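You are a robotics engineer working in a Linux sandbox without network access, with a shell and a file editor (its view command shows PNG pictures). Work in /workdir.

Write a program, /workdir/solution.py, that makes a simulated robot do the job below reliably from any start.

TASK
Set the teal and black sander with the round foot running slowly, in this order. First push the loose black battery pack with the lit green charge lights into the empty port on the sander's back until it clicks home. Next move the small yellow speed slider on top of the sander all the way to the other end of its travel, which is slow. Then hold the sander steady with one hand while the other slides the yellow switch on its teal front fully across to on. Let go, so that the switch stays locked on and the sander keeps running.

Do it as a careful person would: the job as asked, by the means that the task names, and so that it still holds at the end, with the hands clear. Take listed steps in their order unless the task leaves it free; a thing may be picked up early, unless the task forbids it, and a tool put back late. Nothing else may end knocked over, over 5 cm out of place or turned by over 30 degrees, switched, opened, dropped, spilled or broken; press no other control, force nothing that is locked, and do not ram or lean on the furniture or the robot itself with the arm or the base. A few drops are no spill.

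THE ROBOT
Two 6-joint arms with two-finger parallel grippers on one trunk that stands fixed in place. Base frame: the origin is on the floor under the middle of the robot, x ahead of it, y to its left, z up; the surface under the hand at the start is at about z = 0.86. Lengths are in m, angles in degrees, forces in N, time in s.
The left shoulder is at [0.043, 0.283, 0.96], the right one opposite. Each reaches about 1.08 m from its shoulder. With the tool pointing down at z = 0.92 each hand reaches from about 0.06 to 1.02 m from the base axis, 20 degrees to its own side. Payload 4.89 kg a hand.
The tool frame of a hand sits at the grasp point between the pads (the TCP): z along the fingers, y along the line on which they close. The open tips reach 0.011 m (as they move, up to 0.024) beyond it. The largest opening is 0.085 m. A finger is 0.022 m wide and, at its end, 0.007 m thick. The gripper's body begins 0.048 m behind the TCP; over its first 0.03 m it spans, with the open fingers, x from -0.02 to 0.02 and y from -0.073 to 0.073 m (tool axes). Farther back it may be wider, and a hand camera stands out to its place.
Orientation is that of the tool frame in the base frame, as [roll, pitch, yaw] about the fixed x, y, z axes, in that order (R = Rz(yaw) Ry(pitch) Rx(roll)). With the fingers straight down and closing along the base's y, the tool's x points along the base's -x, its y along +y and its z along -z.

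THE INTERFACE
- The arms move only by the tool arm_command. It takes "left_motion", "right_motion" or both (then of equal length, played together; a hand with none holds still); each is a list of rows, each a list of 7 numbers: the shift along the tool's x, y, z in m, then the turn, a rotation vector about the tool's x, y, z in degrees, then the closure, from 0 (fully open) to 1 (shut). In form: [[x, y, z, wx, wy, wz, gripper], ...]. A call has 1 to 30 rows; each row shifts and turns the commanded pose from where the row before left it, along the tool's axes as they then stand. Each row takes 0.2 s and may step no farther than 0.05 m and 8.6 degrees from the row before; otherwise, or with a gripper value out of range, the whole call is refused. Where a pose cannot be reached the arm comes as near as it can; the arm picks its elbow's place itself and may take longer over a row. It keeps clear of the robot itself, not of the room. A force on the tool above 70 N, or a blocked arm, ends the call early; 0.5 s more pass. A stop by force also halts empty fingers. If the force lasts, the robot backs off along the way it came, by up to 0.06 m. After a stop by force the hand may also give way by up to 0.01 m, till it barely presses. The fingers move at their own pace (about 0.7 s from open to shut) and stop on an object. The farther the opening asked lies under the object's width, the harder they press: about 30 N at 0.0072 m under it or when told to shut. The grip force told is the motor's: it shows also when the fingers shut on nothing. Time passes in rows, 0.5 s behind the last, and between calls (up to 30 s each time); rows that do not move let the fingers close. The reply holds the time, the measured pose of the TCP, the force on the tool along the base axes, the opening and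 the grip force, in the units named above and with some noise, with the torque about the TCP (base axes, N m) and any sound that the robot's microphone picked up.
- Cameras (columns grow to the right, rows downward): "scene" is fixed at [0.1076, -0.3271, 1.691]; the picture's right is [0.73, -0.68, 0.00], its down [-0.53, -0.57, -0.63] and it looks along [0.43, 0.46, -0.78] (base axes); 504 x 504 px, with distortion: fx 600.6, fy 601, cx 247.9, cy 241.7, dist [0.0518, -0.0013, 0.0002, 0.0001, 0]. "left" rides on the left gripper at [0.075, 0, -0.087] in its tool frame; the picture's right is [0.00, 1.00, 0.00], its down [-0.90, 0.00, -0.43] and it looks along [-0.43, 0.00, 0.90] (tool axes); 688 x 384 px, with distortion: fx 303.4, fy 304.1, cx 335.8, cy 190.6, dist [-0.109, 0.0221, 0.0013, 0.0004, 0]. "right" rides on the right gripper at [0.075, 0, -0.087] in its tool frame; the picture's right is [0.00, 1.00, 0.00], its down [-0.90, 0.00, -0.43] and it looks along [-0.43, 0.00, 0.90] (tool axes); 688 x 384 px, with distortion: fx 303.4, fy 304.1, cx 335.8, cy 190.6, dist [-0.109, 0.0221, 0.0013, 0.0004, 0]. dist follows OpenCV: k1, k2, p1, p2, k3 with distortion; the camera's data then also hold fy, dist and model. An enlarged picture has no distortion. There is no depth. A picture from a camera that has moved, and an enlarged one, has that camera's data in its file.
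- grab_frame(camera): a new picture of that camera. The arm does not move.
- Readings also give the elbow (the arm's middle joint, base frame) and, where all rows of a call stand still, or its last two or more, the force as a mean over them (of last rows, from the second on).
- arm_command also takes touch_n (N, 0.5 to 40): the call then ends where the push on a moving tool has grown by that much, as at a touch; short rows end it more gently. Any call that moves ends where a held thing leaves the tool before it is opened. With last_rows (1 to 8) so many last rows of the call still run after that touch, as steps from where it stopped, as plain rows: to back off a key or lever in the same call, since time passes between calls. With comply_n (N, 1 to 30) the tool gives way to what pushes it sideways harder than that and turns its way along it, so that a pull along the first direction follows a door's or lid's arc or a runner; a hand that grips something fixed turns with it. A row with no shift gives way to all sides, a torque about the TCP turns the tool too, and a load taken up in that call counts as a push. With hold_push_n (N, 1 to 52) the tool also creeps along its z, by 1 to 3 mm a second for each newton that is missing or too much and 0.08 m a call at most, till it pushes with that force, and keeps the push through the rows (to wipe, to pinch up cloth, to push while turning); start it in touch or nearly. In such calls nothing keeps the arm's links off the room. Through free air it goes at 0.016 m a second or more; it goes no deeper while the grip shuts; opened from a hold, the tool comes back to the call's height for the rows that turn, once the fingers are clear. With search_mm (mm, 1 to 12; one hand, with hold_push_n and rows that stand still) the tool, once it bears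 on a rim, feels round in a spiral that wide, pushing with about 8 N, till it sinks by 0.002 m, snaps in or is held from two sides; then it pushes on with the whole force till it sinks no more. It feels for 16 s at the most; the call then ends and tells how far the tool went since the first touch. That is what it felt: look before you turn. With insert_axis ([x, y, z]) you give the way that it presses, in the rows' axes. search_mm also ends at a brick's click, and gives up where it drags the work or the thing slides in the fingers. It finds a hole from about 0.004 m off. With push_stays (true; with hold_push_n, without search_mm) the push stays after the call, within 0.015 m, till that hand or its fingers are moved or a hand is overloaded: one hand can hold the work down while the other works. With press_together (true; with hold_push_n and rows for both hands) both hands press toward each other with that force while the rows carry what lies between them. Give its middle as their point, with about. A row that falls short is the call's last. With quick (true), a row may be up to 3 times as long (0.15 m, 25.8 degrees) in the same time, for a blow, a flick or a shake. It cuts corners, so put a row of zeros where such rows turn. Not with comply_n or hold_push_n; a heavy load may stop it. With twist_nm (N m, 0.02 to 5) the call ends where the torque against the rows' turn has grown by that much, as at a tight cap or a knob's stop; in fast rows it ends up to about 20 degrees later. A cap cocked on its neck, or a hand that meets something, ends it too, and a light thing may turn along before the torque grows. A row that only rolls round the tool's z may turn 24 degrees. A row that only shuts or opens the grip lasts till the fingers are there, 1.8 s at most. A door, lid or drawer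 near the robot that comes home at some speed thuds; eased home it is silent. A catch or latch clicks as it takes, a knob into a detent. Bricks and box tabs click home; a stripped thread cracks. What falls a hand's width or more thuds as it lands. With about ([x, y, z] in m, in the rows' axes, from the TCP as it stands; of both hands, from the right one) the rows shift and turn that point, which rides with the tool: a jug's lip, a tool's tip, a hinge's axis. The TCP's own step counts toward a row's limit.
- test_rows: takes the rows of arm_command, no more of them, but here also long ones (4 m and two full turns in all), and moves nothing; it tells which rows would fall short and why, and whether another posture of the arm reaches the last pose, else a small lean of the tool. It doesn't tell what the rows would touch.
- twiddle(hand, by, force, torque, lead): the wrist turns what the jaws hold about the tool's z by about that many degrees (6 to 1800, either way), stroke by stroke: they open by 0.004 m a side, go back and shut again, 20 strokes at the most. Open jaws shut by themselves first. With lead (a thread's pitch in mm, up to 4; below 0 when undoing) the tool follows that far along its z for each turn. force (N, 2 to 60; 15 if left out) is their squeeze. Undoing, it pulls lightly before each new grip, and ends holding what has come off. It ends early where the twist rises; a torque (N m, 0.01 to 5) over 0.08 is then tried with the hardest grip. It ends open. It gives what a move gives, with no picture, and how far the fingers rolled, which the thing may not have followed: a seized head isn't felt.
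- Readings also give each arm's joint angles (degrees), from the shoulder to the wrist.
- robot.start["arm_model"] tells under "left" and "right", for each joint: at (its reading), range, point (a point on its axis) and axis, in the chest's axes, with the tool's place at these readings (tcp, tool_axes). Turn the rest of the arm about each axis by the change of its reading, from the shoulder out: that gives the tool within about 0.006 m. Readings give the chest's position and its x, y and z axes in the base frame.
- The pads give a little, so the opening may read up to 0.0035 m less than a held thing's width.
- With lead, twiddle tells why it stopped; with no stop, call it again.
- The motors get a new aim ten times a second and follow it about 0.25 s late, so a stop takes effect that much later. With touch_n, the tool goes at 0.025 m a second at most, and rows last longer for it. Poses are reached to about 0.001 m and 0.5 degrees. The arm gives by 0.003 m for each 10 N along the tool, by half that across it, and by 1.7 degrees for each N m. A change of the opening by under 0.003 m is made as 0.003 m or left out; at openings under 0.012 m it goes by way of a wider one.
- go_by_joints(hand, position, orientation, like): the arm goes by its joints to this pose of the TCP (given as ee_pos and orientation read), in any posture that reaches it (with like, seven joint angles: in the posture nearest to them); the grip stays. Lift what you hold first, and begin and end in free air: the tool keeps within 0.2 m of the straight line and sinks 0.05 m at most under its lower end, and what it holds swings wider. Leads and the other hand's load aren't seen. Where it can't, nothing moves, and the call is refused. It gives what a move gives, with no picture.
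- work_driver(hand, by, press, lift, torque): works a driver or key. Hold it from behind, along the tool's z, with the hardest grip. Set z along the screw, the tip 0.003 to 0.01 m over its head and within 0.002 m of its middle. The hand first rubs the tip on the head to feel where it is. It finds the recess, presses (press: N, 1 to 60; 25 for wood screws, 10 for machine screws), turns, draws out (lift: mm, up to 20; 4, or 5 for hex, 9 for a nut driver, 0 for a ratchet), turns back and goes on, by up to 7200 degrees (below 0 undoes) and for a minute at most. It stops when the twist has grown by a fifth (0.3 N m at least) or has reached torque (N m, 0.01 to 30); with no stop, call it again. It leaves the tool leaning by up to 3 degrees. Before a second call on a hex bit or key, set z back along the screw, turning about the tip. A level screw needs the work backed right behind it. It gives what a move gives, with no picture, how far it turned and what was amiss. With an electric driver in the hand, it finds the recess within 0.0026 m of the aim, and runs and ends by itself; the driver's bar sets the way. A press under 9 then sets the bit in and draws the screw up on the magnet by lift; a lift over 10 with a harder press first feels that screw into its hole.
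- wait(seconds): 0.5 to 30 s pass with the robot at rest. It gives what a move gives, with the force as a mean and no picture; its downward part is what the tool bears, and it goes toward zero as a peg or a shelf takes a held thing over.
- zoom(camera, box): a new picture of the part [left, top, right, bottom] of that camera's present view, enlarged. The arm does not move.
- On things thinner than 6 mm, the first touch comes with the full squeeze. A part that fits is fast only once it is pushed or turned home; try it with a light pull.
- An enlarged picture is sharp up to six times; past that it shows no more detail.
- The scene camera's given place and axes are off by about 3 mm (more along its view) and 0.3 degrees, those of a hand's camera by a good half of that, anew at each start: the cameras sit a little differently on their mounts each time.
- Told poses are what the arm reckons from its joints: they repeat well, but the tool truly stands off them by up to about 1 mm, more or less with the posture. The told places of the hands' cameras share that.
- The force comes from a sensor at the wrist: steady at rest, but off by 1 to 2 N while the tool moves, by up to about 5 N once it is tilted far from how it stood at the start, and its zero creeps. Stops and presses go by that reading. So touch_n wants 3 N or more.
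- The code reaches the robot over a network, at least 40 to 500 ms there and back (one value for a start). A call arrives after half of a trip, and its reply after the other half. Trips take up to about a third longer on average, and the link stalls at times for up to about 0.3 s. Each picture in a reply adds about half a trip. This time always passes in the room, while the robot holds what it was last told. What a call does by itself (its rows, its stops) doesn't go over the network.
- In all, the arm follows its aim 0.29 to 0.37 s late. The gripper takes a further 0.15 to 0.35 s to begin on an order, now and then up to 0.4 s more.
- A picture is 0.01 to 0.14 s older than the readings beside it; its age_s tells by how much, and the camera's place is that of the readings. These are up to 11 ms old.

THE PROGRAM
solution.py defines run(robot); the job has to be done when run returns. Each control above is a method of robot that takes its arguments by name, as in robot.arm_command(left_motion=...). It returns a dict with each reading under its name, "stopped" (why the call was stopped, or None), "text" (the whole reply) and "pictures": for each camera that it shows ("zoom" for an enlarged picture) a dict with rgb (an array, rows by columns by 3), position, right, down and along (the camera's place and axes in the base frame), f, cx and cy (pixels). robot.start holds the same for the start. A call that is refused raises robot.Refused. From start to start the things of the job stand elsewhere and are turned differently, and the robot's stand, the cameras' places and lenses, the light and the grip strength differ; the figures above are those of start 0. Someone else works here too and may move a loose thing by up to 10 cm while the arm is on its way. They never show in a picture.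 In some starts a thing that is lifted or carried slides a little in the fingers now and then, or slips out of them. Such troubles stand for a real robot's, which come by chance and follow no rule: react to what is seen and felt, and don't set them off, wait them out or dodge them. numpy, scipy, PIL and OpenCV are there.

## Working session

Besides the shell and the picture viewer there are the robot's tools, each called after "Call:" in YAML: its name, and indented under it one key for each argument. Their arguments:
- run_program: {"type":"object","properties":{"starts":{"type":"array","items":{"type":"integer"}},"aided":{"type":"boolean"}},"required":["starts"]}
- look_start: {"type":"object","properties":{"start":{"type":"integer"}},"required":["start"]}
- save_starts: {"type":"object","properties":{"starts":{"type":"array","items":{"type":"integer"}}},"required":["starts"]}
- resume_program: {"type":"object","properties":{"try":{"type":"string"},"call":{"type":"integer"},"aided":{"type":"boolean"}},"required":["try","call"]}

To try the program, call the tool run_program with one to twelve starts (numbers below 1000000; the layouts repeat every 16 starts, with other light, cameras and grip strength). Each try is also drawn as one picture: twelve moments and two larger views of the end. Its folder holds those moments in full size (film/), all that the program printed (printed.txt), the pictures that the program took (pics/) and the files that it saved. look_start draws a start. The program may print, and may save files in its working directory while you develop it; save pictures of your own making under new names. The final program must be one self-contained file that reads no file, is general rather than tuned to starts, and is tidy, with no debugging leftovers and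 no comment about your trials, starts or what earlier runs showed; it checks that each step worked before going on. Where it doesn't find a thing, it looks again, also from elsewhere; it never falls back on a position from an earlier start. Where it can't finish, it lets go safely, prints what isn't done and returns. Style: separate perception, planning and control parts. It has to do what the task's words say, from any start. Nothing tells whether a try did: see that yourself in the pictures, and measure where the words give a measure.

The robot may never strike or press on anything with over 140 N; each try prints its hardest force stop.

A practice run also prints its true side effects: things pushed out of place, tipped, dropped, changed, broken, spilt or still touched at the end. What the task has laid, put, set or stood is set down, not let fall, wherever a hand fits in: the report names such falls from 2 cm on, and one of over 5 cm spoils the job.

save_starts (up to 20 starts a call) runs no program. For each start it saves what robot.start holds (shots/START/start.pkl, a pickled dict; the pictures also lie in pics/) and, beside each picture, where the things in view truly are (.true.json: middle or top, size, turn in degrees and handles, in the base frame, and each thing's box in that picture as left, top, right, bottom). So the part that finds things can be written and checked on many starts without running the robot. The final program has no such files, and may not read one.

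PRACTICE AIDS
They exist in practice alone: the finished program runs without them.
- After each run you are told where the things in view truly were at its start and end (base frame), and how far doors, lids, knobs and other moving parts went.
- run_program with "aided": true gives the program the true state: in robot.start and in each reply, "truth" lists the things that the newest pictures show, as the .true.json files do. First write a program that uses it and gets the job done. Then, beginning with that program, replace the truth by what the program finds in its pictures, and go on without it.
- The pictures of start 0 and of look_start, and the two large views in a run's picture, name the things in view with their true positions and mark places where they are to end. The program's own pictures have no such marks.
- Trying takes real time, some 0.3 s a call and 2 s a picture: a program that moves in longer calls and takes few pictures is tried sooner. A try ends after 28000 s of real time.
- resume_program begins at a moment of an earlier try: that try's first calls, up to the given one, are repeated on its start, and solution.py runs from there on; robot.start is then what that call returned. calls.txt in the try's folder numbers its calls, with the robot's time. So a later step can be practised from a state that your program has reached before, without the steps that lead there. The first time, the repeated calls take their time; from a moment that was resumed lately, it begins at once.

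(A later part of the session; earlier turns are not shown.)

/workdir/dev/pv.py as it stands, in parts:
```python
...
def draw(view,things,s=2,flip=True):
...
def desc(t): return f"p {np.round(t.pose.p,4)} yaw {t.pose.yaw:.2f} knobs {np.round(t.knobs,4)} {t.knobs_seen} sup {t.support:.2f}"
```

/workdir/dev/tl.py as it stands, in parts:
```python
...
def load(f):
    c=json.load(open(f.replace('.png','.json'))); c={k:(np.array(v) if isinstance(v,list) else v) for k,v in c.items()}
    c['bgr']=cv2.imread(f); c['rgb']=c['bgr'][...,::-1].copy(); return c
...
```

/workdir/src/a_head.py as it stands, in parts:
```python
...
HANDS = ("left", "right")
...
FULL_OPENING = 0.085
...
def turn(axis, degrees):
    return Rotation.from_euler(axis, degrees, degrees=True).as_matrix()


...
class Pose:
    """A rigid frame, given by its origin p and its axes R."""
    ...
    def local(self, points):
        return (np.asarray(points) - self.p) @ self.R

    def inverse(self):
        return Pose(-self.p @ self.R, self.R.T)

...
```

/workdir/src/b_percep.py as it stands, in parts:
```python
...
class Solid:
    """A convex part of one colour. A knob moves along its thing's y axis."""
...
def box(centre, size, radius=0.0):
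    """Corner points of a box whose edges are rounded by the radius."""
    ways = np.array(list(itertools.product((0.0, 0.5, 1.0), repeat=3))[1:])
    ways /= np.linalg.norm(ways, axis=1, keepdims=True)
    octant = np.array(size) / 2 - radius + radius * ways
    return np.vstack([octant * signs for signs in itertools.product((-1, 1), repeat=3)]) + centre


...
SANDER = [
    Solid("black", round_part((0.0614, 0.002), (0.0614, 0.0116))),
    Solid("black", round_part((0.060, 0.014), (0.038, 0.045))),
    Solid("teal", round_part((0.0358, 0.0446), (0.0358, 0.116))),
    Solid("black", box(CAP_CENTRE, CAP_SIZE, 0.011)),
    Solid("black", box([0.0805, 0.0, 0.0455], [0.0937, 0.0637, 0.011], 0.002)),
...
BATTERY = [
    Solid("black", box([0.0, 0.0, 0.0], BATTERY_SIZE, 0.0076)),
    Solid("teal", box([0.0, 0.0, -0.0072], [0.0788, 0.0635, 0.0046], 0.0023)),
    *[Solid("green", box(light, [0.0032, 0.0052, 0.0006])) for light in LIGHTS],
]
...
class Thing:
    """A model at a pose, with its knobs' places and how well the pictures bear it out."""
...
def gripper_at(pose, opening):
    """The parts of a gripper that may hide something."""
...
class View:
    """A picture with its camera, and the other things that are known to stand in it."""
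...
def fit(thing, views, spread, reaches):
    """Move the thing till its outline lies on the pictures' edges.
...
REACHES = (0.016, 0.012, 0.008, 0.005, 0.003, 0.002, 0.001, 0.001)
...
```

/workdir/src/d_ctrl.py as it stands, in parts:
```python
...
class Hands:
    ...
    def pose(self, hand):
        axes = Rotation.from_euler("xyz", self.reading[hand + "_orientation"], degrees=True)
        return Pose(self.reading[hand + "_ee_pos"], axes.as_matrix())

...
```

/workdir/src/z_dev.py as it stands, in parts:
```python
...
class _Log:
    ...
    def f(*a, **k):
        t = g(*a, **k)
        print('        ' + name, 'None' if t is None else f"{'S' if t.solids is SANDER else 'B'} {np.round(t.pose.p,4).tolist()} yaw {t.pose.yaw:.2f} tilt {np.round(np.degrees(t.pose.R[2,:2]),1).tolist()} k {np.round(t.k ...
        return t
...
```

```bash
cd /workdir && cat src/c_plan.py src/d_ctrl.py src/z_dev.py
```

```text
# ======================================================================================
# Planning
# ======================================================================================

DOWN = np.diag([-1.0, 1.0, -1.0])       # fingers down, camera on the robot's side
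FROM_FRONT = turn("y", -60) @ DOWN      # fingers pointing ahead and down
PARKED = {"left": Pose([0.45, 0.32, 1.17], DOWN), "right": Pose([0.50, -0.12, 1.17], DOWN)}
SURVEY_POSES = [Pose(place, DOWN) for place in (
    [0.54, -0.05, 1.17], [0.38, -0.03, 1.15], [0.66, -0.08, 1.17], [0.48, 0.06, 1.20],
    [0.56, -0.22, 1.17], [0.27, -0.10, 1.17])]

GRASP_HEIGHT = 0.011                    # TCP above the battery's middle
CARRY_HEIGHT = 0.018                    # battery above the bench
HOVER = 0.02                            # battery above its seat
STAGING = np.array([0.06, -0.135])       # where the battery waits, in the sander's frame
STRADDLE = 0.032                        # opening that takes a knob loosely between the tips
TIP_LENGTH = 0.0225                     # fingertips beyond the TCP at that opening


def battery_grasp(battery):
    """From above, across its width, with the camera on the robot's side."""
    yaw = (battery.pose.yaw + 90.0) % 180.0 - 90.0
    return Pose(battery.pose.p, turn("z", yaw) @ DOWN).raised(GRASP_HEIGHT)


def on_sander(sander, place, axes=DOWN):
    return sander.pose @ Pose(place, axes)


def front_look(sander):
    return on_sander(sander, [-0.13, 0.0, 0.20], turn("y", -35) @ DOWN)


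def front_hold(sander):
    return on_sander(sander, CAP_CENTRE - [0.02, 0.0, 0.0], FROM_FRONT)


def top_hold(sander):
    return on_sander(sander, CAP_CENTRE + [0.012, 0.0, 0.006])


def at_knob(sander, knob, place):
    """The fingertips on either side of a knob that is at that place in its slot."""
    if knob == SLIDER:
        tips = on_sander(sander, [KNOB_PLACES[knob][0], place, CAP_CENTRE[2] + CAP_SIZE[2] / 2 + 0.004])
    else:
        tips = on_sander(sander, KNOB_PLACES[knob] + [-0.0005, place, -0.002], FROM_FRONT)
    return tips.shifted(z=-TIP_LENGTH)


def carry_way(sander, hand):
    """Low over the bench, round the sander's front to the staging place at its right."""
    start = sander.pose.local(hand.p)
    radius, goal_radius = np.hypot(*start[:2]), np.hypot(*STAGING)
    angle, goal_angle = (math.atan2(y, x) % (2 * math.pi) for x, y in (start[:2], STAGING))
    count = math.ceil(abs(goal_angle - angle) / 0.3) if angle < goal_angle - 0.6 else 1
    way = []
    for share in np.linspace(0, 1, count + 1)[1:]:
        r = max(radius + share * (goal_radius - radius), goal_radius)
        a = angle + share * (goal_angle - angle)
        way.append(sander.pose @ Pose([r * math.cos(a), r * math.sin(a), start[2]], DOWN))
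    return way


def seating(sander, held):
    """The hand pose that puts the battery, as it lies in the hand, on its seat."""
    same_way_round = held.R[0, 0] < 0
    seat = sander.pose @ SEAT @ Pose([0, 0, 0], turn("z", 0 if same_way_round else 180))
    return seat @ held.inverse()


def beside_seat(sander, held):
    """From here the battery goes straight sideways till it is over its seat."""
    over = seating(sander, held).raised(HOVER)
    return Pose(over.p + sander.pose.R @ [0.002, -0.12, 0.0], over.R)


def off_seat(sander, battery):
    """How far the battery's middle is from its seat."""
    return float(np.linalg.norm(battery.pose.p - sander.pose.at(SEAT.p)))


# ======================================================================================
# Control: the hands
# ======================================================================================

SHUT = 0.0
GIVE = 0.0005                           # how far the arm yields to a newton along the tool


class Mishap(Exception):
    """A step did not go as planned."""


class Hands:
    """Moves one hand at a time, always from where it is measured to be."""

    def __init__(self, robot):
        self.robot = robot
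        self.reading = robot.start
        self.asked = {hand: self.opening(hand) for hand in HANDS}
        self.sounds = ""

    def pose(self, hand):
        axes = Rotation.from_euler("xyz", self.reading[hand + "_orientation"], degrees=True)
        return Pose(self.reading[hand + "_ee_pos"], axes.as_matrix())

    def opening(self, hand):
        return self.reading[hand + "_opening"]

    def force(self, hand):
        return np.array(self.reading.get(hand + "_mean force", self.reading[hand + "_contact_force"]))

    def grips(self, hand, width):
        return self.asked[hand] == SHUT and abs(self.opening(hand) - width) < 0.004

    def picture(self, hand):
        return self.robot.grab_frame(camera=hand)["pictures"][hand]

    def _play(self, hand, steps, touch=None):
        """Send the steps and a short rest; tell why the call was stopped, if it was."""
        closure = float(np.clip(1 - self.asked[hand] / FULL_OPENING, 0, 1))
        rows = [[*map(float, step), closure] for step in list(steps) + [np.zeros(6)] * 2]
        guard = {} if touch is None else {"touch_n": touch}
        for first in range(0, len(rows), 30):
            try:
                self.reading = self.robot.arm_command(**{hand + "_motion": rows[first:first + 30]}, **guard)
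            except self.robot.Refused as refusal:
                raise Mishap(f"a move was refused: {refusal}") from refusal
            self.sounds += " ".join(line for line in self.reading["text"].splitlines() if "heard" in line)
            if self.reading["stopped"]:
                return self.reading["stopped"]
        return None

    def _steps(self, hand, way, step):
        steps, here = [], self.pose(hand)
        for goal in way:
            distance, angle = here.gap(goal)
            count = max(1, math.ceil(distance / step), math.ceil(angle / 7.0))
            spin = Rotation.from_matrix(here.R.T @ goal.R).as_rotvec() / count
            for done in range(count):
                axes = here.R @ Rotation.from_rotvec(done * spin).as_matrix()
                steps.append(np.r_[(goal.p - here.p) @ axes / count, np.degrees(spin)])
            here = goal
        return steps

    def move(self, hand, *way, step=0.03, touch=None):
        """Go through the poses, which are meant to lie in free air."""
        stopped = self._play(hand, self._steps(hand, way, step), touch)
        if stopped:
            raise Mishap(stopped)
        if self.pose(hand).gap(way[-1])[0] > 0.008:
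            raise Mishap(f"the {hand} hand fell short of its goal")

    def place(self, hand, goal, touch=None):
        """Move to a pose, and take out what error is left."""
        for _ in range(3):
            self.move(hand, goal, step=0.01, touch=touch)
            distance, angle = self.pose(hand).gap(goal)
            if distance < 0.0005 and angle < 0.5:
                break

    def feel(self, hand, goal, force, step=0.002):
        """Go slowly towards a pose; tell whether something met the hand with that force."""
        stopped = self._play(hand, self._steps(hand, [goal], step), force)
        if stopped and "as much as was asked" not in stopped:
            raise Mishap(stopped)
        return bool(stopped)

    def nudge(self, hand, height):
        """Shift the hand's aim up or down, whatever it bears on; give the upward force on it."""
        stopped = self._play(hand, self._steps(hand, [self.pose(hand).raised(height)], 0.003))
        if stopped:
            raise Mishap(stopped)
        return self.force(hand)[2]

    def set_opening(self, hand, opening):
        self.asked[hand] = opening
        self._play(hand, [np.zeros(6)])


# ======================================================================================
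# Control: the job
# ======================================================================================

class Job:
    """The right hand brings the battery and sets the slider while the left steadies the sander;
    then the right hand holds the sander and the left works the switch."""

    def __init__(self, robot):
        self.hands = Hands(robot)
        self.sander = None
        self.battery = None             # where it stands or, while it is held, where it was taken
        self.held = None                # its pose in the right hand
        self.put_down_way = []          # leads the held battery back over a place that can take it
        self.knob_ways = {}             # which way along its slot each knob is to go
        self.seated = False
        self.mount_error = {hand: np.zeros(3) for hand in HANDS}
        self.mount_support = {hand: GOOD_SUPPORT for hand in HANDS}

    # ---- looking ----

    def view(self, hand, battery_hides=True):
        picture, tool = self.hands.picture(hand), self.hands.pose(hand)
        if self.hands.opening(hand) > FULL_OPENING - 0.001 and self.mount_support[hand] < 0.85:
            tips = fingertips_seen(View(picture), tool)
            if tips.support > self.mount_support[hand]:
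                self.mount_support[hand], self.mount_error[hand] = tips.support, tool.local(tips.pose.p)
        picture = dict(picture, position=picture["position"] - tool.R @ self.mount_error[hand])
        others = [gripper_at(self.hands.pose(h), self.hands.opening(h)) for h in HANDS]
        if battery_hides and self.held is not None:
            others.append(Thing(BATTERY, self.hands.pose("right") @ self.held))
        elif battery_hides and self.battery is not None:
            others.append(self.battery)
        return View(picture, others)

    def battery_view(self):
        view = self.view("right", battery_hides=False)
        view.others.append(self.sander)
        return view

    def survey(self):
        """Find the sander and the battery, from one viewpoint after another."""
        self.sander = self.battery = None
        unsearched = []
        for pose in SURVEY_POSES:
            self.hands.move("right", pose)
            unsearched.append(self.view("right"))
            self.sander = self.sander or find_sander(unsearched[-1])
            while self.sander and unsearched and not self.battery:
                view = unsearched.pop()
                view.others.append(self.sander)
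                self.battery = find_battery(view, self.sander)
            if self.battery:
                return
        raise Mishap(f"the {'battery' if self.sander else 'sander'} was not found")

    def look_at_sander(self, hand, earlier_views=()):
        """Bring the sander's pose up to date, and tell how far it has changed."""
        view = self.view(hand)
        sander = follow(self.sander, [*earlier_views, view])
        if sander is None:
            found = find_sander(view)
            sander = found and follow(found, [view])
        if sander is None:
            raise Mishap("the sander is not where it was")
        shift = self.sander.pose.gap(sander.pose)[0]
        if self.seated:
            self.battery = Thing(BATTERY, sander.pose @ self.sander.pose.inverse() @ self.battery.pose)
        self.sander = sander
        return shift

    def look_at_held(self):
        """Measure how the battery lies in the hand."""
        hands = self.hands
        view = self.battery_view()
        battery = follow_held(Thing(BATTERY, hands.pose("right") @ self.held), view)
        if battery is None or not hands.grips("right", BATTERY_SIZE[1]):
            raise Mishap("the battery is not in the hand")
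        self.held = hands.pose("right").inverse() @ battery.pose
        tilt = math.degrees(math.acos(min(1.0, -self.held.R[2, 2])))
        if abs(self.held.p[0]) > 0.012 or self.held.p[2] > GRASP_HEIGHT + 0.016 or tilt > 10:
            raise Mishap("the battery lies badly in the hand")

    # ---- holding the sander ----

    def line_up(self, hand, plan):
        """Go to the pose planned from the sander till a look from there finds it unmoved."""
        for _ in range(4):
            self.hands.move(hand, plan(self.sander))
            if self.look_at_sander(hand) < 0.008:
                return
        raise Mishap("the sander does not stay put")

    def take_hold(self, hand, goal):
        self.hands.move(hand, goal, step=0.005, touch=5)
        self.hands.set_opening(hand, SHUT)
        if not self.hands.grips(hand, CAP_SIZE[1]):
            raise Mishap(f"the {hand} hand missed the sander's cap")

    def hold_from_front(self):
        if not self.hands.grips("left", CAP_SIZE[1]):
            self.line_up("left", front_look)
            self.line_up("left", lambda sander: front_hold(sander).shifted(z=-0.07))
            self.take_hold("left", front_hold(self.sander))

    # ---- the battery ----

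    def pick_battery(self):
        hands = self.hands
        for _ in range(5):
            above = battery_grasp(self.battery).raised(0.06)
            clear = max(hands.pose("right").p[2], above.p[2])
            hands.move("right", above.raised(clear - above.p[2]), above)
            view = self.battery_view()
            self.battery = follow(self.battery, [view]) or find_battery(view, self.sander)
            if self.battery is None:
                raise Mishap("the battery is not where it was")
            distance, angle = above.gap(battery_grasp(self.battery).raised(0.06))
            if distance < 0.006 and angle < 5:
                break
        else:
            raise Mishap("the battery does not stay put")
        hands.move("right", battery_grasp(self.battery), step=0.005, touch=5)
        hands.set_opening("right", SHUT)
        if not hands.grips("right", BATTERY_SIZE[1]):
            raise Mishap("the hand missed the battery")
        self.held = hands.pose("right").inverse() @ self.battery.pose
        self.put_down_way = []
        self.look_at_held()

    def carry_to_staging(self):
        hands = self.hands
        hands.move("right", hands.pose("right").raised(CARRY_HEIGHT), step=0.006)
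        self.look_at_sander("left")
        hands.move("right", *carry_way(self.sander, hands.pose("right")), step=0.01, touch=6)

    def bring_over_seat(self):
        """Both things are measured with the right camera, so that its own error drops out."""
        hands = self.hands
        self.look_at_held()
        beside = beside_seat(self.sander, self.held)
        hands.move("right", beside, step=0.01, touch=6)
        self.put_down_way = [beside]
        side_view = self.view("right")
        self.sander = follow(self.sander, [side_view]) or self.sander
        self.look_at_held()
        hands.move("right", beside_seat(self.sander, self.held), seating(self.sander, self.held).raised(HOVER),
                   step=0.01, touch=6)
        self.put_down_way = []
        self.look_at_held()
        self.look_at_sander("right", [side_view])

    def press_home(self):
        """Set the battery on its seat and press till it snaps in or the grip would slip."""
        hands = self.hands
        seat = seating(self.sander, self.held)
        hands.place("right", seat.raised(0.006), touch=6)
        hanging = hands.force("right")[2]
        if not hands.feel("right", seat.raised(-0.012), force=5):
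            raise Mishap("the battery did not meet the port")
        hands.sounds = ""
        for _ in range(10):
            push = hands.nudge("right", -0.002) - hanging
            if "snap" in hands.sounds or "click" in hands.sounds or push > 30:
                break
        hands.nudge("right", (push - 2) * GIVE)
        return hanging

    def holds_against_pull(self, hanging):
        hands = self.hands
        before = hands.pose("right").p[2]
        pull = hanging - hands.nudge("right", 0.005)
        rise = hands.pose("right").p[2] - before
        hands.nudge("right", -0.005)
        return pull > 3.5 and rise < 0.0035

    def seat_battery(self):
        hands = self.hands
        on_port = off_seat(self.sander, self.battery) < 0.04
        if on_port:
            self.hold_from_front()
        self.pick_battery()
        if not on_port:
            self.carry_to_staging()
            self.hold_from_front()
            self.bring_over_seat()
        if not self.holds_against_pull(self.press_home()):
            raise Mishap("the battery did not latch")
        self.battery = Thing(BATTERY, hands.pose("right") @ self.held)
        self.held, self.seated = None, True
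        hands.set_opening("right", 0.08)
        hands.move("right", hands.pose("right").raised(0.05), step=0.01)

    # ---- the knobs ----

    def read_knob(self, hand, knob):
        """Look at a knob from a little way off, and tell where it is in its slot."""
        for distance in (0.045, 0.07):
            self.hands.move(hand, at_knob(self.sander, knob, 0.0).shifted(z=-distance), step=0.015)
            self.look_at_sander(hand)
            if self.sander.knobs_seen[knob]:
                return self.sander.knobs[knob]
        raise Mishap("the knob is not to be seen")

    def check_knob(self, hand, knob):
        if self.read_knob(hand, knob) * self.knob_ways[knob] < KNOB_TRAVEL / 2 - 0.0015:
            raise Mishap("the knob is not at the end of its travel")

    def slide_knob(self, hand, knob):
        """Push a knob away from the end at which it was first seen, till its stop is felt."""
        hands = self.hands
        start = self.read_knob(hand, knob)
        end = self.knob_ways.setdefault(knob, -np.sign(start)) * KNOB_TRAVEL / 2
        hands.set_opening(hand, STRADDLE)
        hands.move(hand, at_knob(self.sander, knob, start).shifted(z=-0.02), step=0.01)
        hands.move(hand, at_knob(self.sander, knob, start), step=0.004, touch=5)
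        beyond = end + np.sign(end) * ((STRADDLE - KNOB_WIDTH) / 2 + 0.008)
        stop_felt = hands.feel(hand, at_knob(self.sander, knob, beyond), force=6)
        clear = at_knob(self.sander, knob, end)
        hands.move(hand, clear, clear.shifted(z=-0.025), step=0.006)
        if not stop_felt:
            raise Mishap("the knob's stop was not felt")
        self.check_knob(hand, knob)

    def set_speed(self):
        self.hold_from_front()
        self.slide_knob("right", SLIDER)

    def switch_on(self):
        hands = self.hands
        self.withdraw("left")
        hands.set_opening("right", FULL_OPENING)
        self.line_up("right", lambda sander: top_hold(sander).raised(0.07))
        self.take_hold("right", top_hold(self.sander))
        self.line_up("left", lambda sander: front_hold(sander).shifted(z=-0.08))
        self.slide_knob("left", SWITCH)
        self.withdraw("right")
        self.check_knob("left", SWITCH)

    # ---- letting go ----

    def put_battery_down(self):
        hands = self.hands
        if self.put_down_way:
            hands.move("right", *self.put_down_way, step=0.01, touch=8)
        here = hands.pose("right")
        hands.feel("right", here.raised(BENCH_Z + BATTERY_SIZE[2] / 2 - here.p[2]), force=4, step=0.004)

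    def withdraw(self, hand):
        """Open the hand, and draw it back along its fingers if it is among the things."""
        hands = self.hands
        if hands.asked[hand] == SHUT:
            hands.set_opening(hand, FULL_OPENING)
        here = hands.pose(hand)
        if here.p[2] < BENCH_Z + 0.19:
            back = 0.08 if hand == "left" else BENCH_Z + 0.22 - here.p[2]
            hands.move(hand, here.shifted(z=-back), step=0.015)

    def let_go(self):
        """Set down what is held, and park both hands clear of everything."""
        hands = self.hands
        if self.held is not None and hands.grips("right", BATTERY_SIZE[1]):
            try:
                self.put_battery_down()
            except Mishap as mishap:
                print("While setting the battery down:", mishap)
        self.held = None
        self.withdraw("right")
        self.withdraw("left")
        for hand in HANDS:
            here = hands.pose(hand)
            hands.move(hand, here.raised(max(0.0, BENCH_Z + 0.24 - here.p[2])), PARKED[hand])
            hands.set_opening(hand, FULL_OPENING)


def run(robot):
    job = Job(robot)
    steps = [("pushing the battery home", job.seat_battery),
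             ("setting the speed slider", job.set_speed),
             ("switching the sander on", job.switch_on)]
    afresh = True
    for _ in range(3):
        try:
            if afresh:
                job.let_go()
                job.survey()
            while steps:
                steps[0][1]()
                steps.pop(0)
            break
        except Mishap as mishap:
            print(f"While {steps[0][0]}: {mishap}")
    try:
        job.let_go()
    except Mishap as mishap:
        print("While letting go:", mishap)
    print("Not done: " + "; ".join(name for name, _ in steps) if steps else "The sander runs slowly.")


# ---- development logging ----
import pickle, sys
class _Log:
    def __init__(s, robot):
        s.r = robot; s.start = robot.start; s.Refused = robot.Refused; s.log = [('start', {}, s.slim(robot.start))]
    def slim(s, rep):
        d = dict(rep); d['pictures'] = {k: {a: b for a, b in v.items() if a != 'rgb'} for k, v in rep.get('pictures', {}).items()}; return d
    def __getattr__(s, name):
        def call(**kw):
            rep = getattr(s.r, name)(**kw); s.log.append((name, kw, s.slim(rep)))
            f = sys._getframe(1); st = []
            while f and f.f_code.co_name not in ('_run', 'run'):
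                if not f.f_code.co_name.startswith(('_', '<')): st.append(f.f_code.co_name)
                f = f.f_back
            s.log[-1][2]['stack'] = st[::-1]
            h = 'left' if 'left_motion' in kw or kw.get('camera') == 'left' else 'right'
            heard = ' '.join(l for l in rep['text'].splitlines() if 'heard' in l)
            if name == 'grab_frame': print(f"{len(s.log)-1:3d}  PICTURE {kw['camera']} {'/'.join(st[::-1][-4:-1])}", end='')
            else: F = rep.get(h + '_mean force', rep[h + '_contact_force'])
            if name != 'grab_frame': print(f"{len(s.log)-1:3d} {rep['t']:6.1f} {'/'.join(st[::-1][-3:]):48s} {h[0]} {rep[h+'_ee_pos']} {rep[h+'_orientation']} F{np.round(F,1).tolist()} o{rep[h+'_opening']} {heard} {(rep['stopped'] or '')[:90]}")
            if 'truth' in rep and name == 'grab_frame':
                T = {t['name']: t for t in rep['truth'] if abs(t['centre'][1]) < 0.6}
                o = ''
                for k in ('used sanding disc', 'sander', 'battery pack', 'sander speed slider', 'sander switch'):
                    if k in T: o += f" {k.split()[-1]} " + (f"{T[k]['now']}" if 'now' in T[k] and k.startswith('sander ') else f"{T[k]['centre']} {T[k]['yaw']} t{T[k].get('tilt')}")
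                print('  TRUE', o, end='')
            if name == 'grab_frame': print()
            return rep
        return call
def _spy(name):
    g = globals()[name]
    def f(*a, **k):
        t = g(*a, **k)
        print('        ' + name, 'None' if t is None else f"{'S' if t.solids is SANDER else 'B'} {np.round(t.pose.p,4).tolist()} yaw {t.pose.yaw:.2f} tilt {np.round(np.degrees(t.pose.R[2,:2]),1).tolist()} k {np.round(t.knobs*1e3,1).tolist()} {t.knobs_seen} sup {t.support:.2f}")
        return t
    globals()[name] = f
for _n in ('find_sander', 'find_battery', 'follow', 'follow_held', 'fingertips_seen'): _spy(_n)
_run = run
def run(robot):
    L = _Log(robot)
    try: _run(L)
    finally: pickle.dump(L.log, open('log.pkl', 'wb'))
```

```bash
cd /workdir && ls runs/ && cat dev/pv.py dev/k2.py dev/mont.py && ls runs/017_start1/pics | head -60
```

```text
002_start15
003_start15
004_start15
005_start15
006_start15
007_start7
008_start15
009_start15
010_start15
011_start14
012_start14
013_start14
014_start14
015_start14
016_start14
017_start0
017_start1
017_start4
017_start5
017_start6
017_start7
import sys; sys.path.insert(0,'/workdir/dev')
from tl import load
import numpy as np, cv2
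exec(open('/workdir/src/a_head.py').read()+open('/workdir/src/b_percep.py').read())
def hand_of(c):
    Rc=np.array([c['right'],c['down'],c['along']]).T
    M=np.array([[0,1,0],[-0.9026,0,-0.4305],[-0.4305,0,0.9026]]).T
    R=Rc@M.T
    return Pose(c['position']-R@[0.075,0,-0.087],R)
def draw(view,things,s=2,flip=True):
    im=np.clip(view.rgb*200,0,255); im=(255*(im/255)**0.7).astype('uint8')[...,::-1]
    im=cv2.resize(im,None,fx=s,fy=s,interpolation=cv2.INTER_CUBIC)
    for o in view.others:
        for so,po in o.parts():
            P,n=outline(view,po.at(so.corners))
            for q in view.pixels(P): cv2.circle(im,tuple(np.int32((q+.5)*s)),1,(255,120,0),-1)
    for t in things:
        P,n,_,_=visible_edges(view,t); r,g,c,k=measure_edges(view,t,0.001)
        for q,gg,cc,nn in zip(view.pixels(P),g,c,n):
            col=(0,255,0) if cc and abs(gg)<0.7 else (0,255,255) if cc and abs(gg)<1.5 else (0,0,255)
            cv2.circle(im,tuple(np.int32((q+.5)*s)),1 if s<3 else 2,col,-1)
    return im[::-1,::-1].copy() if flip else im
def desc(t): return f"p {np.round(t.pose.p,4)} yaw {t.pose.yaw:.2f} knobs {np.round(t.knobs,4)} {t.knobs_seen} sup {t.support:.2f}"
from kin import *
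def gap(ql,qr):
    cl,cr=caps('left',ql),caps('right',qr)
    g=[(segd(a,b,c,e)-r-s,i,j) for i,(a,b,r) in enumerate(cl) for j,(c,e,s) in enumerate(cr)]
    return min(g)
if __name__=='__main__':
    print(gap([47.9,19.7,0,86.5,114.1,122.2,74.6],[15.1,38.1,0,73.9,111.9,90,-15.8]))
    for foot,psi in (([.603,-.016],31),([.608,.055],20),([.66,.06],35),([.55,-.06],35),([.66,-.06],35),([.6,0],45)):
        S=lambda u,v,z:np.r_[foot,0]+rz(psi)@[u,v,z]
        for tl in (60,70):
            RF=rz(psi)@ry(-tl)@DOWN; ax=RF[:,2]; RD=rz(psi)@DOWN; out=f'{foot} {psi} tilt {tl}'
            for nm,pl,pr in (('stage',S(-.02,0,.984)-.07*ax,S(.06,-.135,.911)),('stage0',S(-.02,0,.984),S(.06,-.135,.911)),('beside',S(-.02,0,.984),S(.087,-.12,.965)),('seat',S(-.02,0,.984),S(.085,0,.94)),('slider',S(-.02,0,.984),S(.022,-.007,1.02)),('top',S(-.02,0,.984)-.08*ax,S(.012,0,.99)),('sw',S(-.0425,0,.945)-.09*ax,S(.012,0,.99))):
                ql,el=ik('left',pl,RF); qr,er=ik('right',pr,RD); g=gap(ql,qr)
                out+=f' | {nm} {g[0]:.3f}({g[1]}{g[2]})'+(' UNREACH' if max(el,er)>1e-3 else '')
            print(out)
import cv2,glob,numpy as np,sys
def mont(fs,out='v/a.png',cols=2,W=688,H=384,gamma=0.7):
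    ims=[]
    for f in fs:
        i=cv2.imread(f) if isinstance(f,str) else f
        if i.shape[1]>i.shape[0]*1.3: i=i[::-1,::-1]
        s=min(W/i.shape[1],H/i.shape[0]); i=cv2.resize(i,None,fx=s,fy=s,interpolation=cv2.INTER_AREA)[:H,:W]
        i=(255*(i/255.)**gamma).astype('uint8')
        i=cv2.copyMakeBorder(i,0,H-i.shape[0],0,W-i.shape[1],0)
        if isinstance(f,str): cv2.putText(i,f.split('/')[1][:14]+' '+f.split('/')[-1][:-4],(4,14),0,0.45,(255,0,255),1)
        ims.append(i)
    while len(ims)%cols: ims.append(np.zeros_like(ims[0]))
    cv2.imwrite(out,np.vstack([np.hstack(ims[i:i+cols]) for i in range(0,len(ims),cols)]))
if __name__=='__main__': mont(sys.argv[1:])
000_left.json
000_left.png
000_right.json
000_right.png
000_scene.json
000_scene.png
007_right.json
007_right.png
010_right.json
010_right.png
014_right.json
014_right.png
016_left.json
016_left.png
021_left.json
021_left.png
024_left.json
024_left.png
028_right.json
028_right.png
030_right.json
030_right.png
031_right.json
031_right.png
034_right.json
034_right.png
048_right.json
048_right.png
051_left.json
051_left.png
053_left.json
053_left.png
059_right.json
059_right.png
063_right.json
063_right.png
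082_right.json
082_right.png
091_right.json
091_right.png
097_right.json
097_right.png
102_left.json
102_left.png
104_left.json
104_left.png
112_left.json
112_left.png
117_left.json
117_left.png
```

```bash
cd /workdir && cut -c1-230 runs/017_start1/printed.txt | head -70
```

```text
  1    1.9 let_go/move                                      l [0.45, 0.32, 1.1703] [180.0, 0.1, 180.0] F[0.9, -0.1, -1.4] o0.0851  
  2    3.3 let_go/set_opening                               l [0.45, 0.32, 1.1702] [180.0, 0.1, 180.0] F[0.9, -0.4, -1.2] o0.0851  
  3    5.4 let_go/move                                      r [0.4996, -0.1202, 1.1699] [-179.9, 0.0, -180.0] F[-0.3, 0.0, -0.1] o0.0851  
  4    6.8 let_go/set_opening                               r [0.4996, -0.1204, 1.1699] [-179.9, 0.0, -180.0] F[-0.3, -0.5, 0.0] o0.0851  
  5    8.6 survey/move                                      r [0.5404, -0.0495, 1.1704] [-179.9, 0.0, -180.0] F[-0.0, 0.1, 0.6] o0.0851  
  6  PICTURE right survey/view  TRUE  disc [0.603, 0.051, 0.861] 70.0 t180 sander [0.634, 0.039, 0.929] -110.0 t0 pack [0.4, 0.05, 0.882] 90.0 t0 slider 0.014 switch 0.0
        fingertips_seen B [0.5407, -0.0501, 1.168] yaw -180.00 tilt [0.0, -0.1] k [0.0, 0.0] (False, False) sup 0.85
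        find_sander S [0.6026, 0.0499, 0.8585] yaw -20.55 tilt [-0.0, -0.0] k [-6.4, 6.8] (True, True) sup 0.87
        find_battery B [0.3997, 0.0483, 0.8827] yaw -0.04 tilt [0.0, -0.0] k [0.0, 0.0] (False, False) sup 0.87
  7   13.7 seat_battery/pick_battery/move                   r [0.4001, 0.0494, 0.9542] [179.9, -0.1, 180.0] F[-0.0, 0.1, -0.2] o0.0851  
  8  PICTURE right pick_battery/battery_view/view  TRUE  disc [0.603, 0.051, 0.861] 70.0 t180 sander [0.634, 0.039, 0.929] -110.0 t0 pack [0.4, 0.05, 0.882] 90.0 t0 slider 0.014 switch 0.0
        fingertips_seen B [0.4002, 0.0484, 0.9518] yaw -180.00 tilt [0.1, 0.1] k [0.0, 0.0] (False, False) sup 0.89
        follow B [0.3998, 0.0501, 0.8813] yaw 0.01 tilt [0.0, -0.0] k [0.0, 0.0] (False, False) sup 0.73
  9   17.8 seat_battery/pick_battery/move                   r [0.3996, 0.0496, 0.8916] [179.9, -0.1, 180.0] F[-0.3, -0.2, 0.0] o0.0851  
 10   20.4 seat_battery/pick_battery/set_opening            r [0.3996, 0.0496, 0.8917] [179.9, -0.1, 180.0] F[-0.4, -0.3, 0.6] o0.0619  
 11  PICTURE right look_at_held/battery_view/view  TRUE  disc [0.603, 0.051, 0.861] 70.0 t180 sander [0.634, 0.039, 0.929] -110.0 t0 pack [0.4, 0.05, 0.882] 90.0 t0 slider 0.014 switch 0.0
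        follow_held B [0.3998, 0.0503, 0.8816] yaw 0.01 tilt [-0.1, -0.0] k [0.0, 0.0] (False, False) sup 0.68
 12   22.6 seat_battery/carry_to_staging/move               r [0.3993, 0.0493, 0.9095] [179.9, -0.1, 180.0] F[-0.3, -0.4, -3.7] o0.0619  
 13  PICTURE left carry_to_staging/look_at_sander/view  TRUE  disc [0.603, 0.051, 0.861] 70.0 t180 sander [0.634, 0.039, 0.929] -110.0 t0 pack [0.4, 0.049, 0.9] 90.0 t0 slider 0.014 switch 0.0
        fingertips_seen B [0.4495, 0.3185, 1.1716] yaw 180.00 tilt [-0.1, 0.0] k [0.0, 0.0] (False, False) sup 0.87
        follow S [0.6017, 0.0478, 0.8569] yaw -20.50 tilt [-0.0, -0.0] k [-6.0, 7.1] (False, True) sup 0.82
 14   34.6 seat_battery/carry_to_staging/move               r [0.5932, -0.102, 0.9096] [179.9, 0.4, 159.4] F[-0.8, -0.6, -3.7] o0.0619  
 15   36.5 seat_battery/carry_to_staging/move               r [0.6101, -0.1008, 0.9103] [179.9, 0.4, 159.4] F[-0.7, -0.4, -3.4] o0.0619  
 16   39.4 hold_from_front/line_up/move                     l [0.479, 0.0935, 1.0567] [-179.8, 34.9, 159.8] F[2.2, 0.2, 0.1] o0.0851  
 17  PICTURE left line_up/look_at_sander/view  TRUE  disc [0.603, 0.051, 0.861] 70.0 t180 sander [0.634, 0.039, 0.929] -110.0 t0 pack [0.611, -0.101, 0.901] 69.0 t1 slider 0.014 switch 0.0
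        follow S [0.6041, 0.0508, 0.8576] yaw -20.66 tilt [-0.0, -0.0] k [-6.9, 7.3] (True, True) sup 0.85
 18   41.7 hold_from_front/line_up/move                     l [0.5291, 0.0792, 1.0169] [-180.0, 60.1, 158.9] F[1.7, 1.5, 1.3] o0.0851  
 19  PICTURE left line_up/look_at_sander/view  TRUE  disc [0.603, 0.051, 0.861] 70.0 t180 sander [0.634, 0.039, 0.929] -110.0 t0 pack [0.611, -0.101, 0.901] 69.0 t1 slider 0.014 switch 0.0
        follow S [0.6035, 0.0518, 0.8584] yaw -21.07 tilt [-0.0, -0.0] k [-6.7, 6.8] (True, True) sup 0.70
 20   46.0 hold_from_front/take_hold/move                   l [0.5849, 0.0596, 0.9822] [-180.0, 60.1, 158.9] F[1.4, 1.4, 0.2] o0.0851  
 21   47.9 hold_from_front/take_hold/set_opening            l [0.5846, 0.0592, 0.9822] [-179.9, 59.9, 159.0] F[0.3, 0.7, 0.7] o0.0699  
 22  PICTURE right look_at_held/battery_view/view  TRUE  disc [0.603, 0.051, 0.861] 70.0 t180 sander [0.634, 0.04, 0.929] -110.0 t0 pack [0.611, -0.101, 0.901] 69.0 t1 slider 0.014 switch -0.0
        follow_held B [0.6112, -0.1001, 0.9001] yaw -20.53 tilt [0.3, -0.0] k [0.0, 0.0] (False, False) sup 0.80
 23   51.8 seat_battery/bring_over_seat/move                r [0.6415, -0.0918, 0.9627] [179.7, -0.1, 158.9] F[-0.6, -0.3, -3.9] o0.0619  
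 24  PICTURE right seat_battery/bring_over_seat/view  TRUE  disc [0.603, 0.051, 0.861] 70.0 t180 sander [0.634, 0.04, 0.929] -110.0 t0 pack [0.642, -0.092, 0.953] 69.0 t0 slider 0.014 switch 0.0
        follow S [0.604, 0.0523, 0.8581] yaw -20.42 tilt [-0.0, -0.0] k [-6.7, 6.8] (False, False) sup 0.87
 25  PICTURE right look_at_held/battery_view/view  TRUE  disc [0.603, 0.051, 0.861] 70.0 t180 sander [0.634, 0.04, 0.929] -110.0 t0 pack [0.642, -0.092, 0.953] 69.0 t0 slider 0.014 switch 0.0
        follow_held B [0.6421, -0.0912, 0.9527] yaw -21.03 tilt [-0.2, 0.2] k [0.0, 0.0] (False, False) sup 0.89
 26   58.5 seat_battery/bring_over_seat/move                r [0.6823, 0.0216, 0.9619] [179.7, -0.1, 159.4] F[-0.4, -0.4, -3.6] o0.0619  
 27  PICTURE right look_at_held/battery_view/view  TRUE  disc [0.603, 0.051, 0.861] 69.0 t180 sander [0.634, 0.04, 0.929] -111.0 t0 pack [0.683, 0.021, 0.952] 69.0 t0 slider 0.014 switch 0.0
        follow_held None
While pushing the battery home: the battery is not in the hand
 28   60.7 let_go/put_battery_down/feel                     r [0.6826, 0.0215, 0.9446] [179.7, -0.1, 159.4] F[-0.6, -0.1, -1.6] o0.0619  stopped in row 7 (right hand): the force on the tool changed by as much as was asked; the 
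 29   62.5 let_go/withdraw/set_opening                      r [0.6825, 0.0215, 0.9447] [179.7, -0.1, 159.3] F[-0.5, -0.1, 0.1] o0.0851  
 30   65.6 let_go/withdraw/move                             r [0.6822, 0.0213, 1.0791] [179.7, -0.1, 159.3] F[-0.5, -0.5, -0.0] o0.0851  
 31   67.6 let_go/withdraw/set_opening                      l [0.5847, 0.0592, 0.9822] [180.0, 59.9, 158.8] F[1.4, 1.8, 0.5] o0.0851  
 32   69.9 let_go/withdraw/move                             l [0.52, 0.0841, 1.0224] [180.0, 59.9, 158.8] F[1.8, 2.2, 0.2] o0.0851  
 33   73.8 let_go/move                                      l [0.4493, 0.3202, 1.1698] [180.0, -0.2, 179.7] F[0.1, 0.1, 0.0] o0.0851  
 34   75.1 let_go/set_opening                               l [0.4494, 0.3202, 1.1698] [180.0, -0.1, 179.7] F[0.8, -0.3, -0.1] o0.0851  
 35   78.3 let_go/move                                      r [0.5, -0.1196, 1.1711] [-179.6, 0.1, 179.8] F[-0.4, -0.6, 0.0] o0.0851  
 36   79.6 let_go/set_opening                               r [0.5001, -0.1194, 1.1711] [-179.6, 0.1, 179.9] F[-0.1, -0.3, -0.1] o0.0851  
 37   81.4 survey/move                                      r [0.5393, -0.0496, 1.1696] [179.8, 0.0, -179.7] F[-0.0, -0.0, 0.3] o0.0851  
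 38  PICTURE right survey/view  TRUE  disc [0.603, 0.051, 0.861] 69.0 t180 sander [0.634, 0.04, 0.929] -111.0 t0 pack [0.683, 0.021, 0.935] 69.0 t0 slider 0.014 switch 0.0
        find_sander S [0.6028, 0.0504, 0.8593] yaw -20.40 tilt [-0.0, -0.0] k [-6.5, 3.4] (True, False) sup 0.76
        find_battery B [0.6812, 0.0198, 0.9351] yaw -20.42 tilt [0.0, -0.0] k [0.0, 0.0] (False, False) sup 0.87
 39   85.7 hold_from_front/line_up/move                     l [0.4827, 0.0953, 1.0595] [-180.0, 35.2, 159.8] F[1.3, 0.1, 0.5] o0.0851  
 40  PICTURE left line_up/look_at_sander/view  TRUE  disc [0.603, 0.051, 0.861] 69.0 t180 sander [0.634, 0.04, 0.929] -111.0 t0 pack [0.683, 0.021, 0.935] 69.0 t0 slider 0.014 switch 0.0
        follow S [0.6045, 0.0509, 0.8576] yaw -21.26 tilt [-0.0, -0.0] k [-6.7, 6.9] (True, True) sup 0.83
 41   87.9 hold_from_front/line_up/move                     l [0.5293, 0.0803, 1.0165] [179.8, 60.0, 158.6] F[1.9, 1.3, 1.2] o0.0851  
 42  PICTURE left line_up/look_at_sander/view  TRUE  disc [0.603, 0.051, 0.861] 69.0 t180 sander [0.634, 0.04, 0.929] -111.0 t0 pack [0.683, 0.021, 0.935] 69.0 t0 slider 0.014 switch 0.0
        follow S [0.6037, 0.0523, 0.8583] yaw -20.75 tilt [-0.0, -0.0] k [-6.8, 7.1] (True, True) sup 0.70
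 43   92.2 hold_from_front/take_hold/move                   l [0.585, 0.0591, 0.9819] [179.8, 59.9, 159.2] F[2.0, 0.8, 1.2] o0.0851  
 44   94.8 hold_from_front/take_hold/set_opening            l [0.5848, 0.059, 0.9819] [179.8, 60.0, 159.1] F[2.0, 0.7, 1.0] o0.0699  
 45   98.3 seat_battery/pick_battery/move                   r [0.6822, 0.0192, 1.0065] [-179.9, -0.1, 159.5] F[-0.1, -0.2, -0.0] o0.0851  
 46  PICTURE right pick_battery/battery_view/view  TRUE  disc [0.603, 0.051, 0.861] 69.0 t180 sander [0.634, 0.04, 0.929] -111.0 t0 pack [0.683, 0.021, 0.935] 69.0 t0 slider 0.014 switch 0.0
        follow B [0.6831, 0.0218, 0.9342] yaw -20.68 tilt [0.0, -0.0] k [0.0, 0.0] (False, False) sup 0.92
 47  102.4 seat_battery/pick_battery/move                   r [0.683, 0.0212, 0.9456] [-179.9, 0.0, 159.5] F[-0.3, -0.2, 0.2] o0.0851  
 48  104.7 seat_battery/pick_battery/set_opening            r [0.6829, 0.0214, 0.9457] [180.0, -0.1, 159.5] F[-0.4, -0.2, 0.3] o0.0619  
 49  PICTURE right look_at_held/battery_view/view  TRUE  disc [0.603, 0.051, 0.861] 69.0 t180 sander [0.634, 0.04, 0.929] -111.0 t0 pack [0.683, 0.021, 0.935] 69.0 t0 slider 0.014 switch -0.0
        follow_held B [0.6828, 0.022, 0.9344] yaw -20.65 tilt [-0.3, -0.0] k [0.0, 0.0] (False, False) sup 0.73
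```

```bash
cd /workdir && cat > dev/t5.py <<'EOF'
from pv import *
import pickle,glob,json
def runpics(d):
    """yield (call index, camera, picture dict with rgb, last reading, truth, stack)"""
    log=pickle.load(open(d+'/log.pkl','rb'))
    fs=[f for f in sorted(glob.glob(d+'/pics/*.png')) if not f.split('/')[-1].startswith('000')]
    n=0; last=log[0][2]; out=[]
    for i,(name,kw,rep) in enumerate(log):
        if name=='grab_frame':
            c=kw['camera']; p=dict(rep['pictures'][c]); f=fs[n]; n+=1
            assert c in f,(f,c)
            p['rgb']=cv2.imread(f)[...,::-1].copy()
            out.append(dict(i=i,cam=c,pic=p,last=last,truth={t['name']:t for t in rep.get('truth',[]) if abs(t['centre'][1])<0.6},stack=rep['stack'],file=f))
        elif name!='start': last=rep
    return out
def tool(r,h): return Pose(r[h+'_ee_pos'],Rotation.from_euler('xyz',r[h+'_orientation'],degrees=True).as_matrix())
if __name__=='__main__':
    P={p['i']:p for p in runpics('/workdir/runs/017_start1')}
    p=P[27]; r=p['last']; T=tool(r,'right')
    S=Thing(SANDER,Pose([0.604, 0.0523, 0.8581],turn('z',-20.42)),np.array([-.007,.007]))
    pic=dict(p['pic']); pic['position']=pic['position']-T.R@tool(P[8]['last'],'right').local([0.4002, 0.0484, 0.9518])
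    v=View(pic,[gripper_at(tool(r,h),r[h+'_opening']) for h in HANDS]+[S])
    held=tool(P[25]['last'],'right').inverse()@Pose([0.6421, -0.0912, 0.9527],turn('z',-21.03))
    B=Thing(BATTERY,T@held)
    b=fit(B,[v],(0.005, 0.003, 0.005, 0.003, 0.1, 0.01, 0.0, 0.0), REACHES[2:])
    print(desc(B),desc(b),b.pose.R[2])
    cv2.imwrite('/workdir/v/a.png',np.vstack([draw(v,[B]),draw(v,[b])]))
EOF
cd dev && python3 t5.py
```

```text
p [0.6829 0.0222 0.9519] yaw -20.53 knobs [0. 0.] (False, False) sup 0.00 p [0.6829 0.0222 0.9519] yaw -20.53 knobs [0. 0.] (False, False) sup 0.00 [-7.45864257e-19  1.68340301e-18  1.00000000e+00]
```

View /workdir/v/a.png

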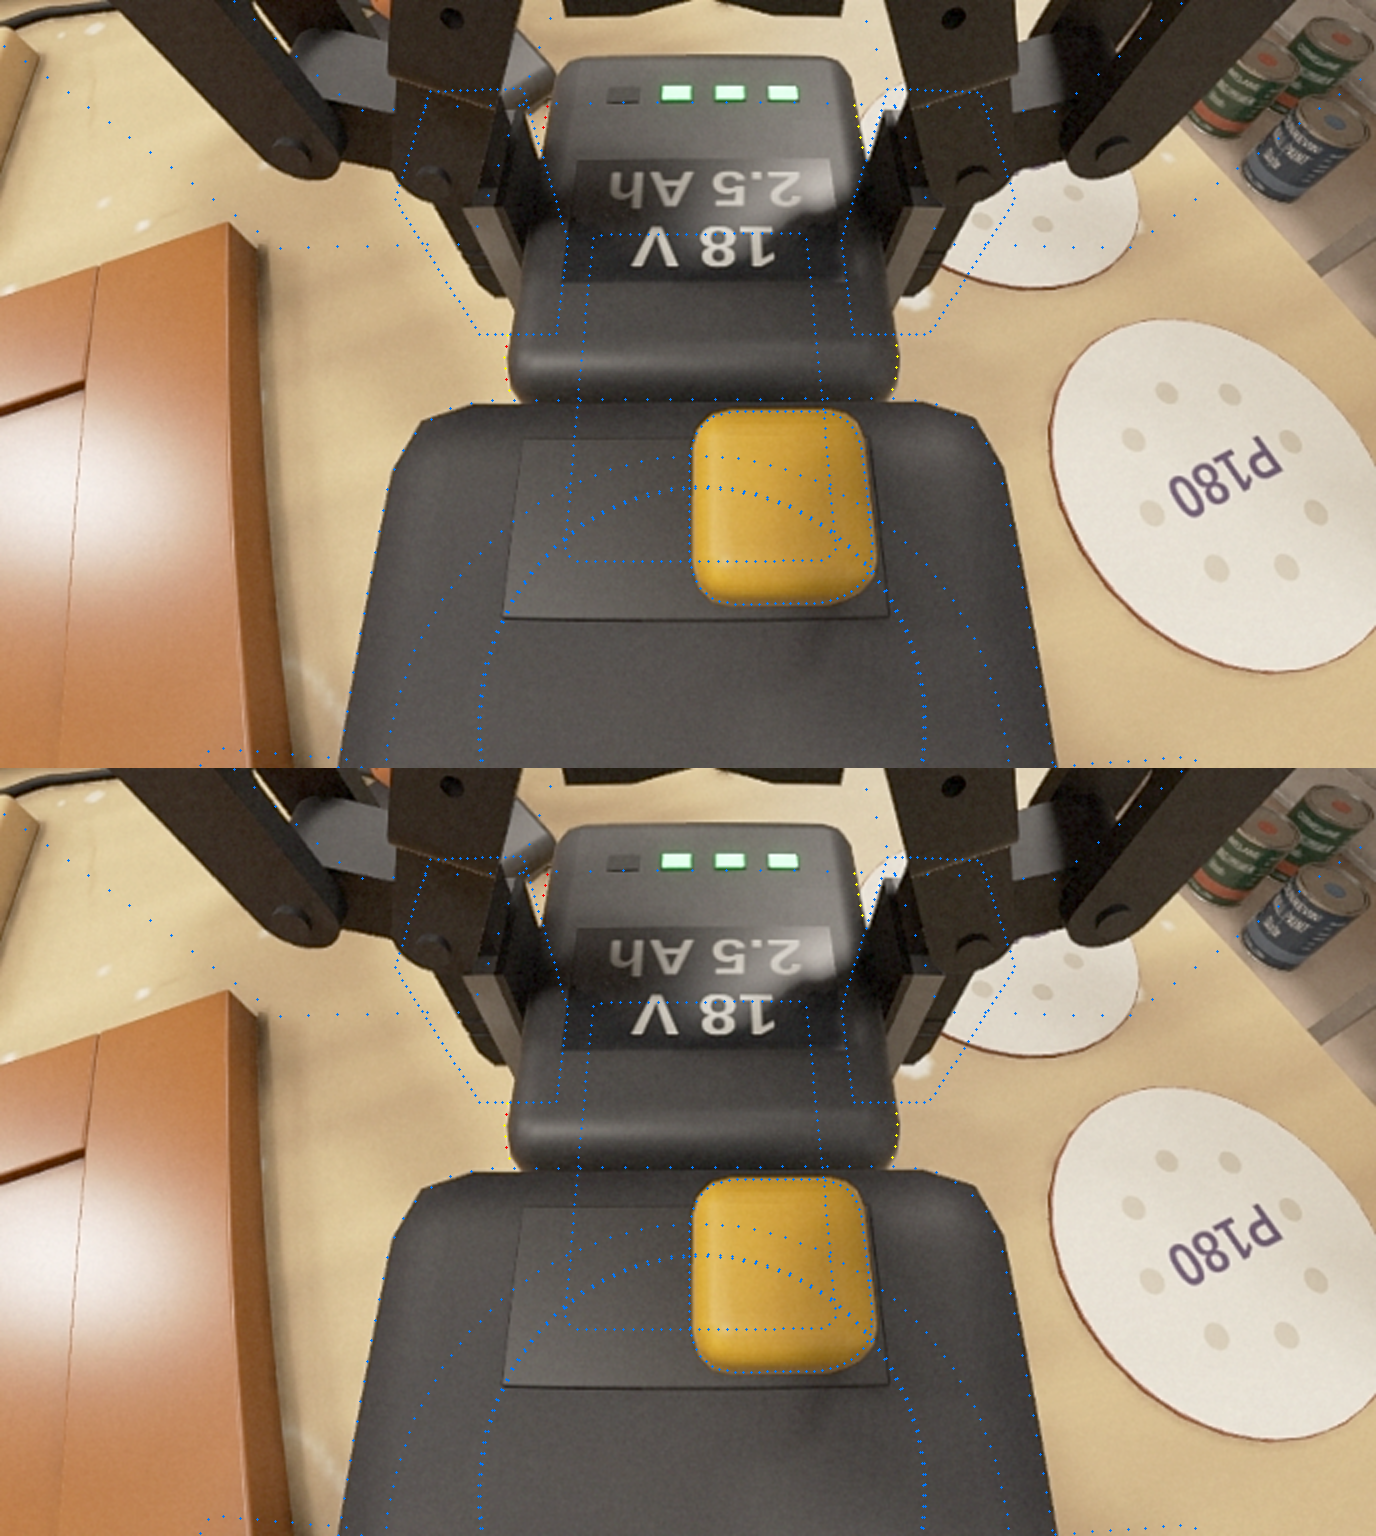

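```bash
cd /workdir && cat > dev/t6.py <<'EOF'
from t5 import *
def gripper_at(pose, opening):
    tip = 0.026 - 0.013 * (opening / FULL_OPENING) ** 2
    shapes = [np.vstack([box([0.0, 0.0, -0.064], [0.028, 0.08, 0.032]),
                         box([0.0, 0.0, -0.19], [0.076, 0.08, 0.20])])]
    for side in (-1, 1):
        pad = box([0.0, side * (opening / 2 + 0.0075), tip - 0.021], [0.024, 0.016, 0.040])
        joint = box([0.0, side * (opening / 2 + 0.018), tip - 0.050], [0.038, 0.030, 0.022])
        root = box([0.0, side * 0.042, -0.080], [0.040, 0.066, 0.030])
        shapes += [pad, np.vstack([joint, root])]
    return Thing([Solid("hidden", shape) for shape in shapes], pose)
P={p['i']:p for p in runpics('/workdir/runs/017_start1')}
ims=[]
print([(i,p['cam'],p['last'][p['cam']+'_opening']) for i,p in P.items()])
for i in (8,25,list(P)[-6],list(P)[-2]):
    p=P[i]; r=p['last']
    v=View(p['pic'],[gripper_at(tool(r,h),r[h+'_opening']) for h in HANDS])
    ims.append(draw(v,[],s=2)[:420])
cv2.imwrite('/workdir/v/a.png',np.vstack(ims))
EOF
cd dev && python3 t6.py
```

```text
[(6, 'right', 0.0851), (8, 'right', 0.0851), (11, 'right', 0.0619), (13, 'left', 0.0851), (17, 'left', 0.0851), (19, 'left', 0.0851), (22, 'right', 0.0619), (24, 'right', 0.0619), (25, 'right', 0.0619), (27, 'right', 0.0619), (38, 'right', 0.0851), (40, 'left', 0.0851), (42, 'left', 0.0851), (46, 'right', 0.0851), (49, 'right', 0.0619), (65, 'right', 0.0804), (72, 'right', 0.0325), (77, 'right', 0.0847), (81, 'left', 0.0851), (83, 'left', 0.0851), (90, 'left', 0.0325), (94, 'left', 0.0325)]
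```

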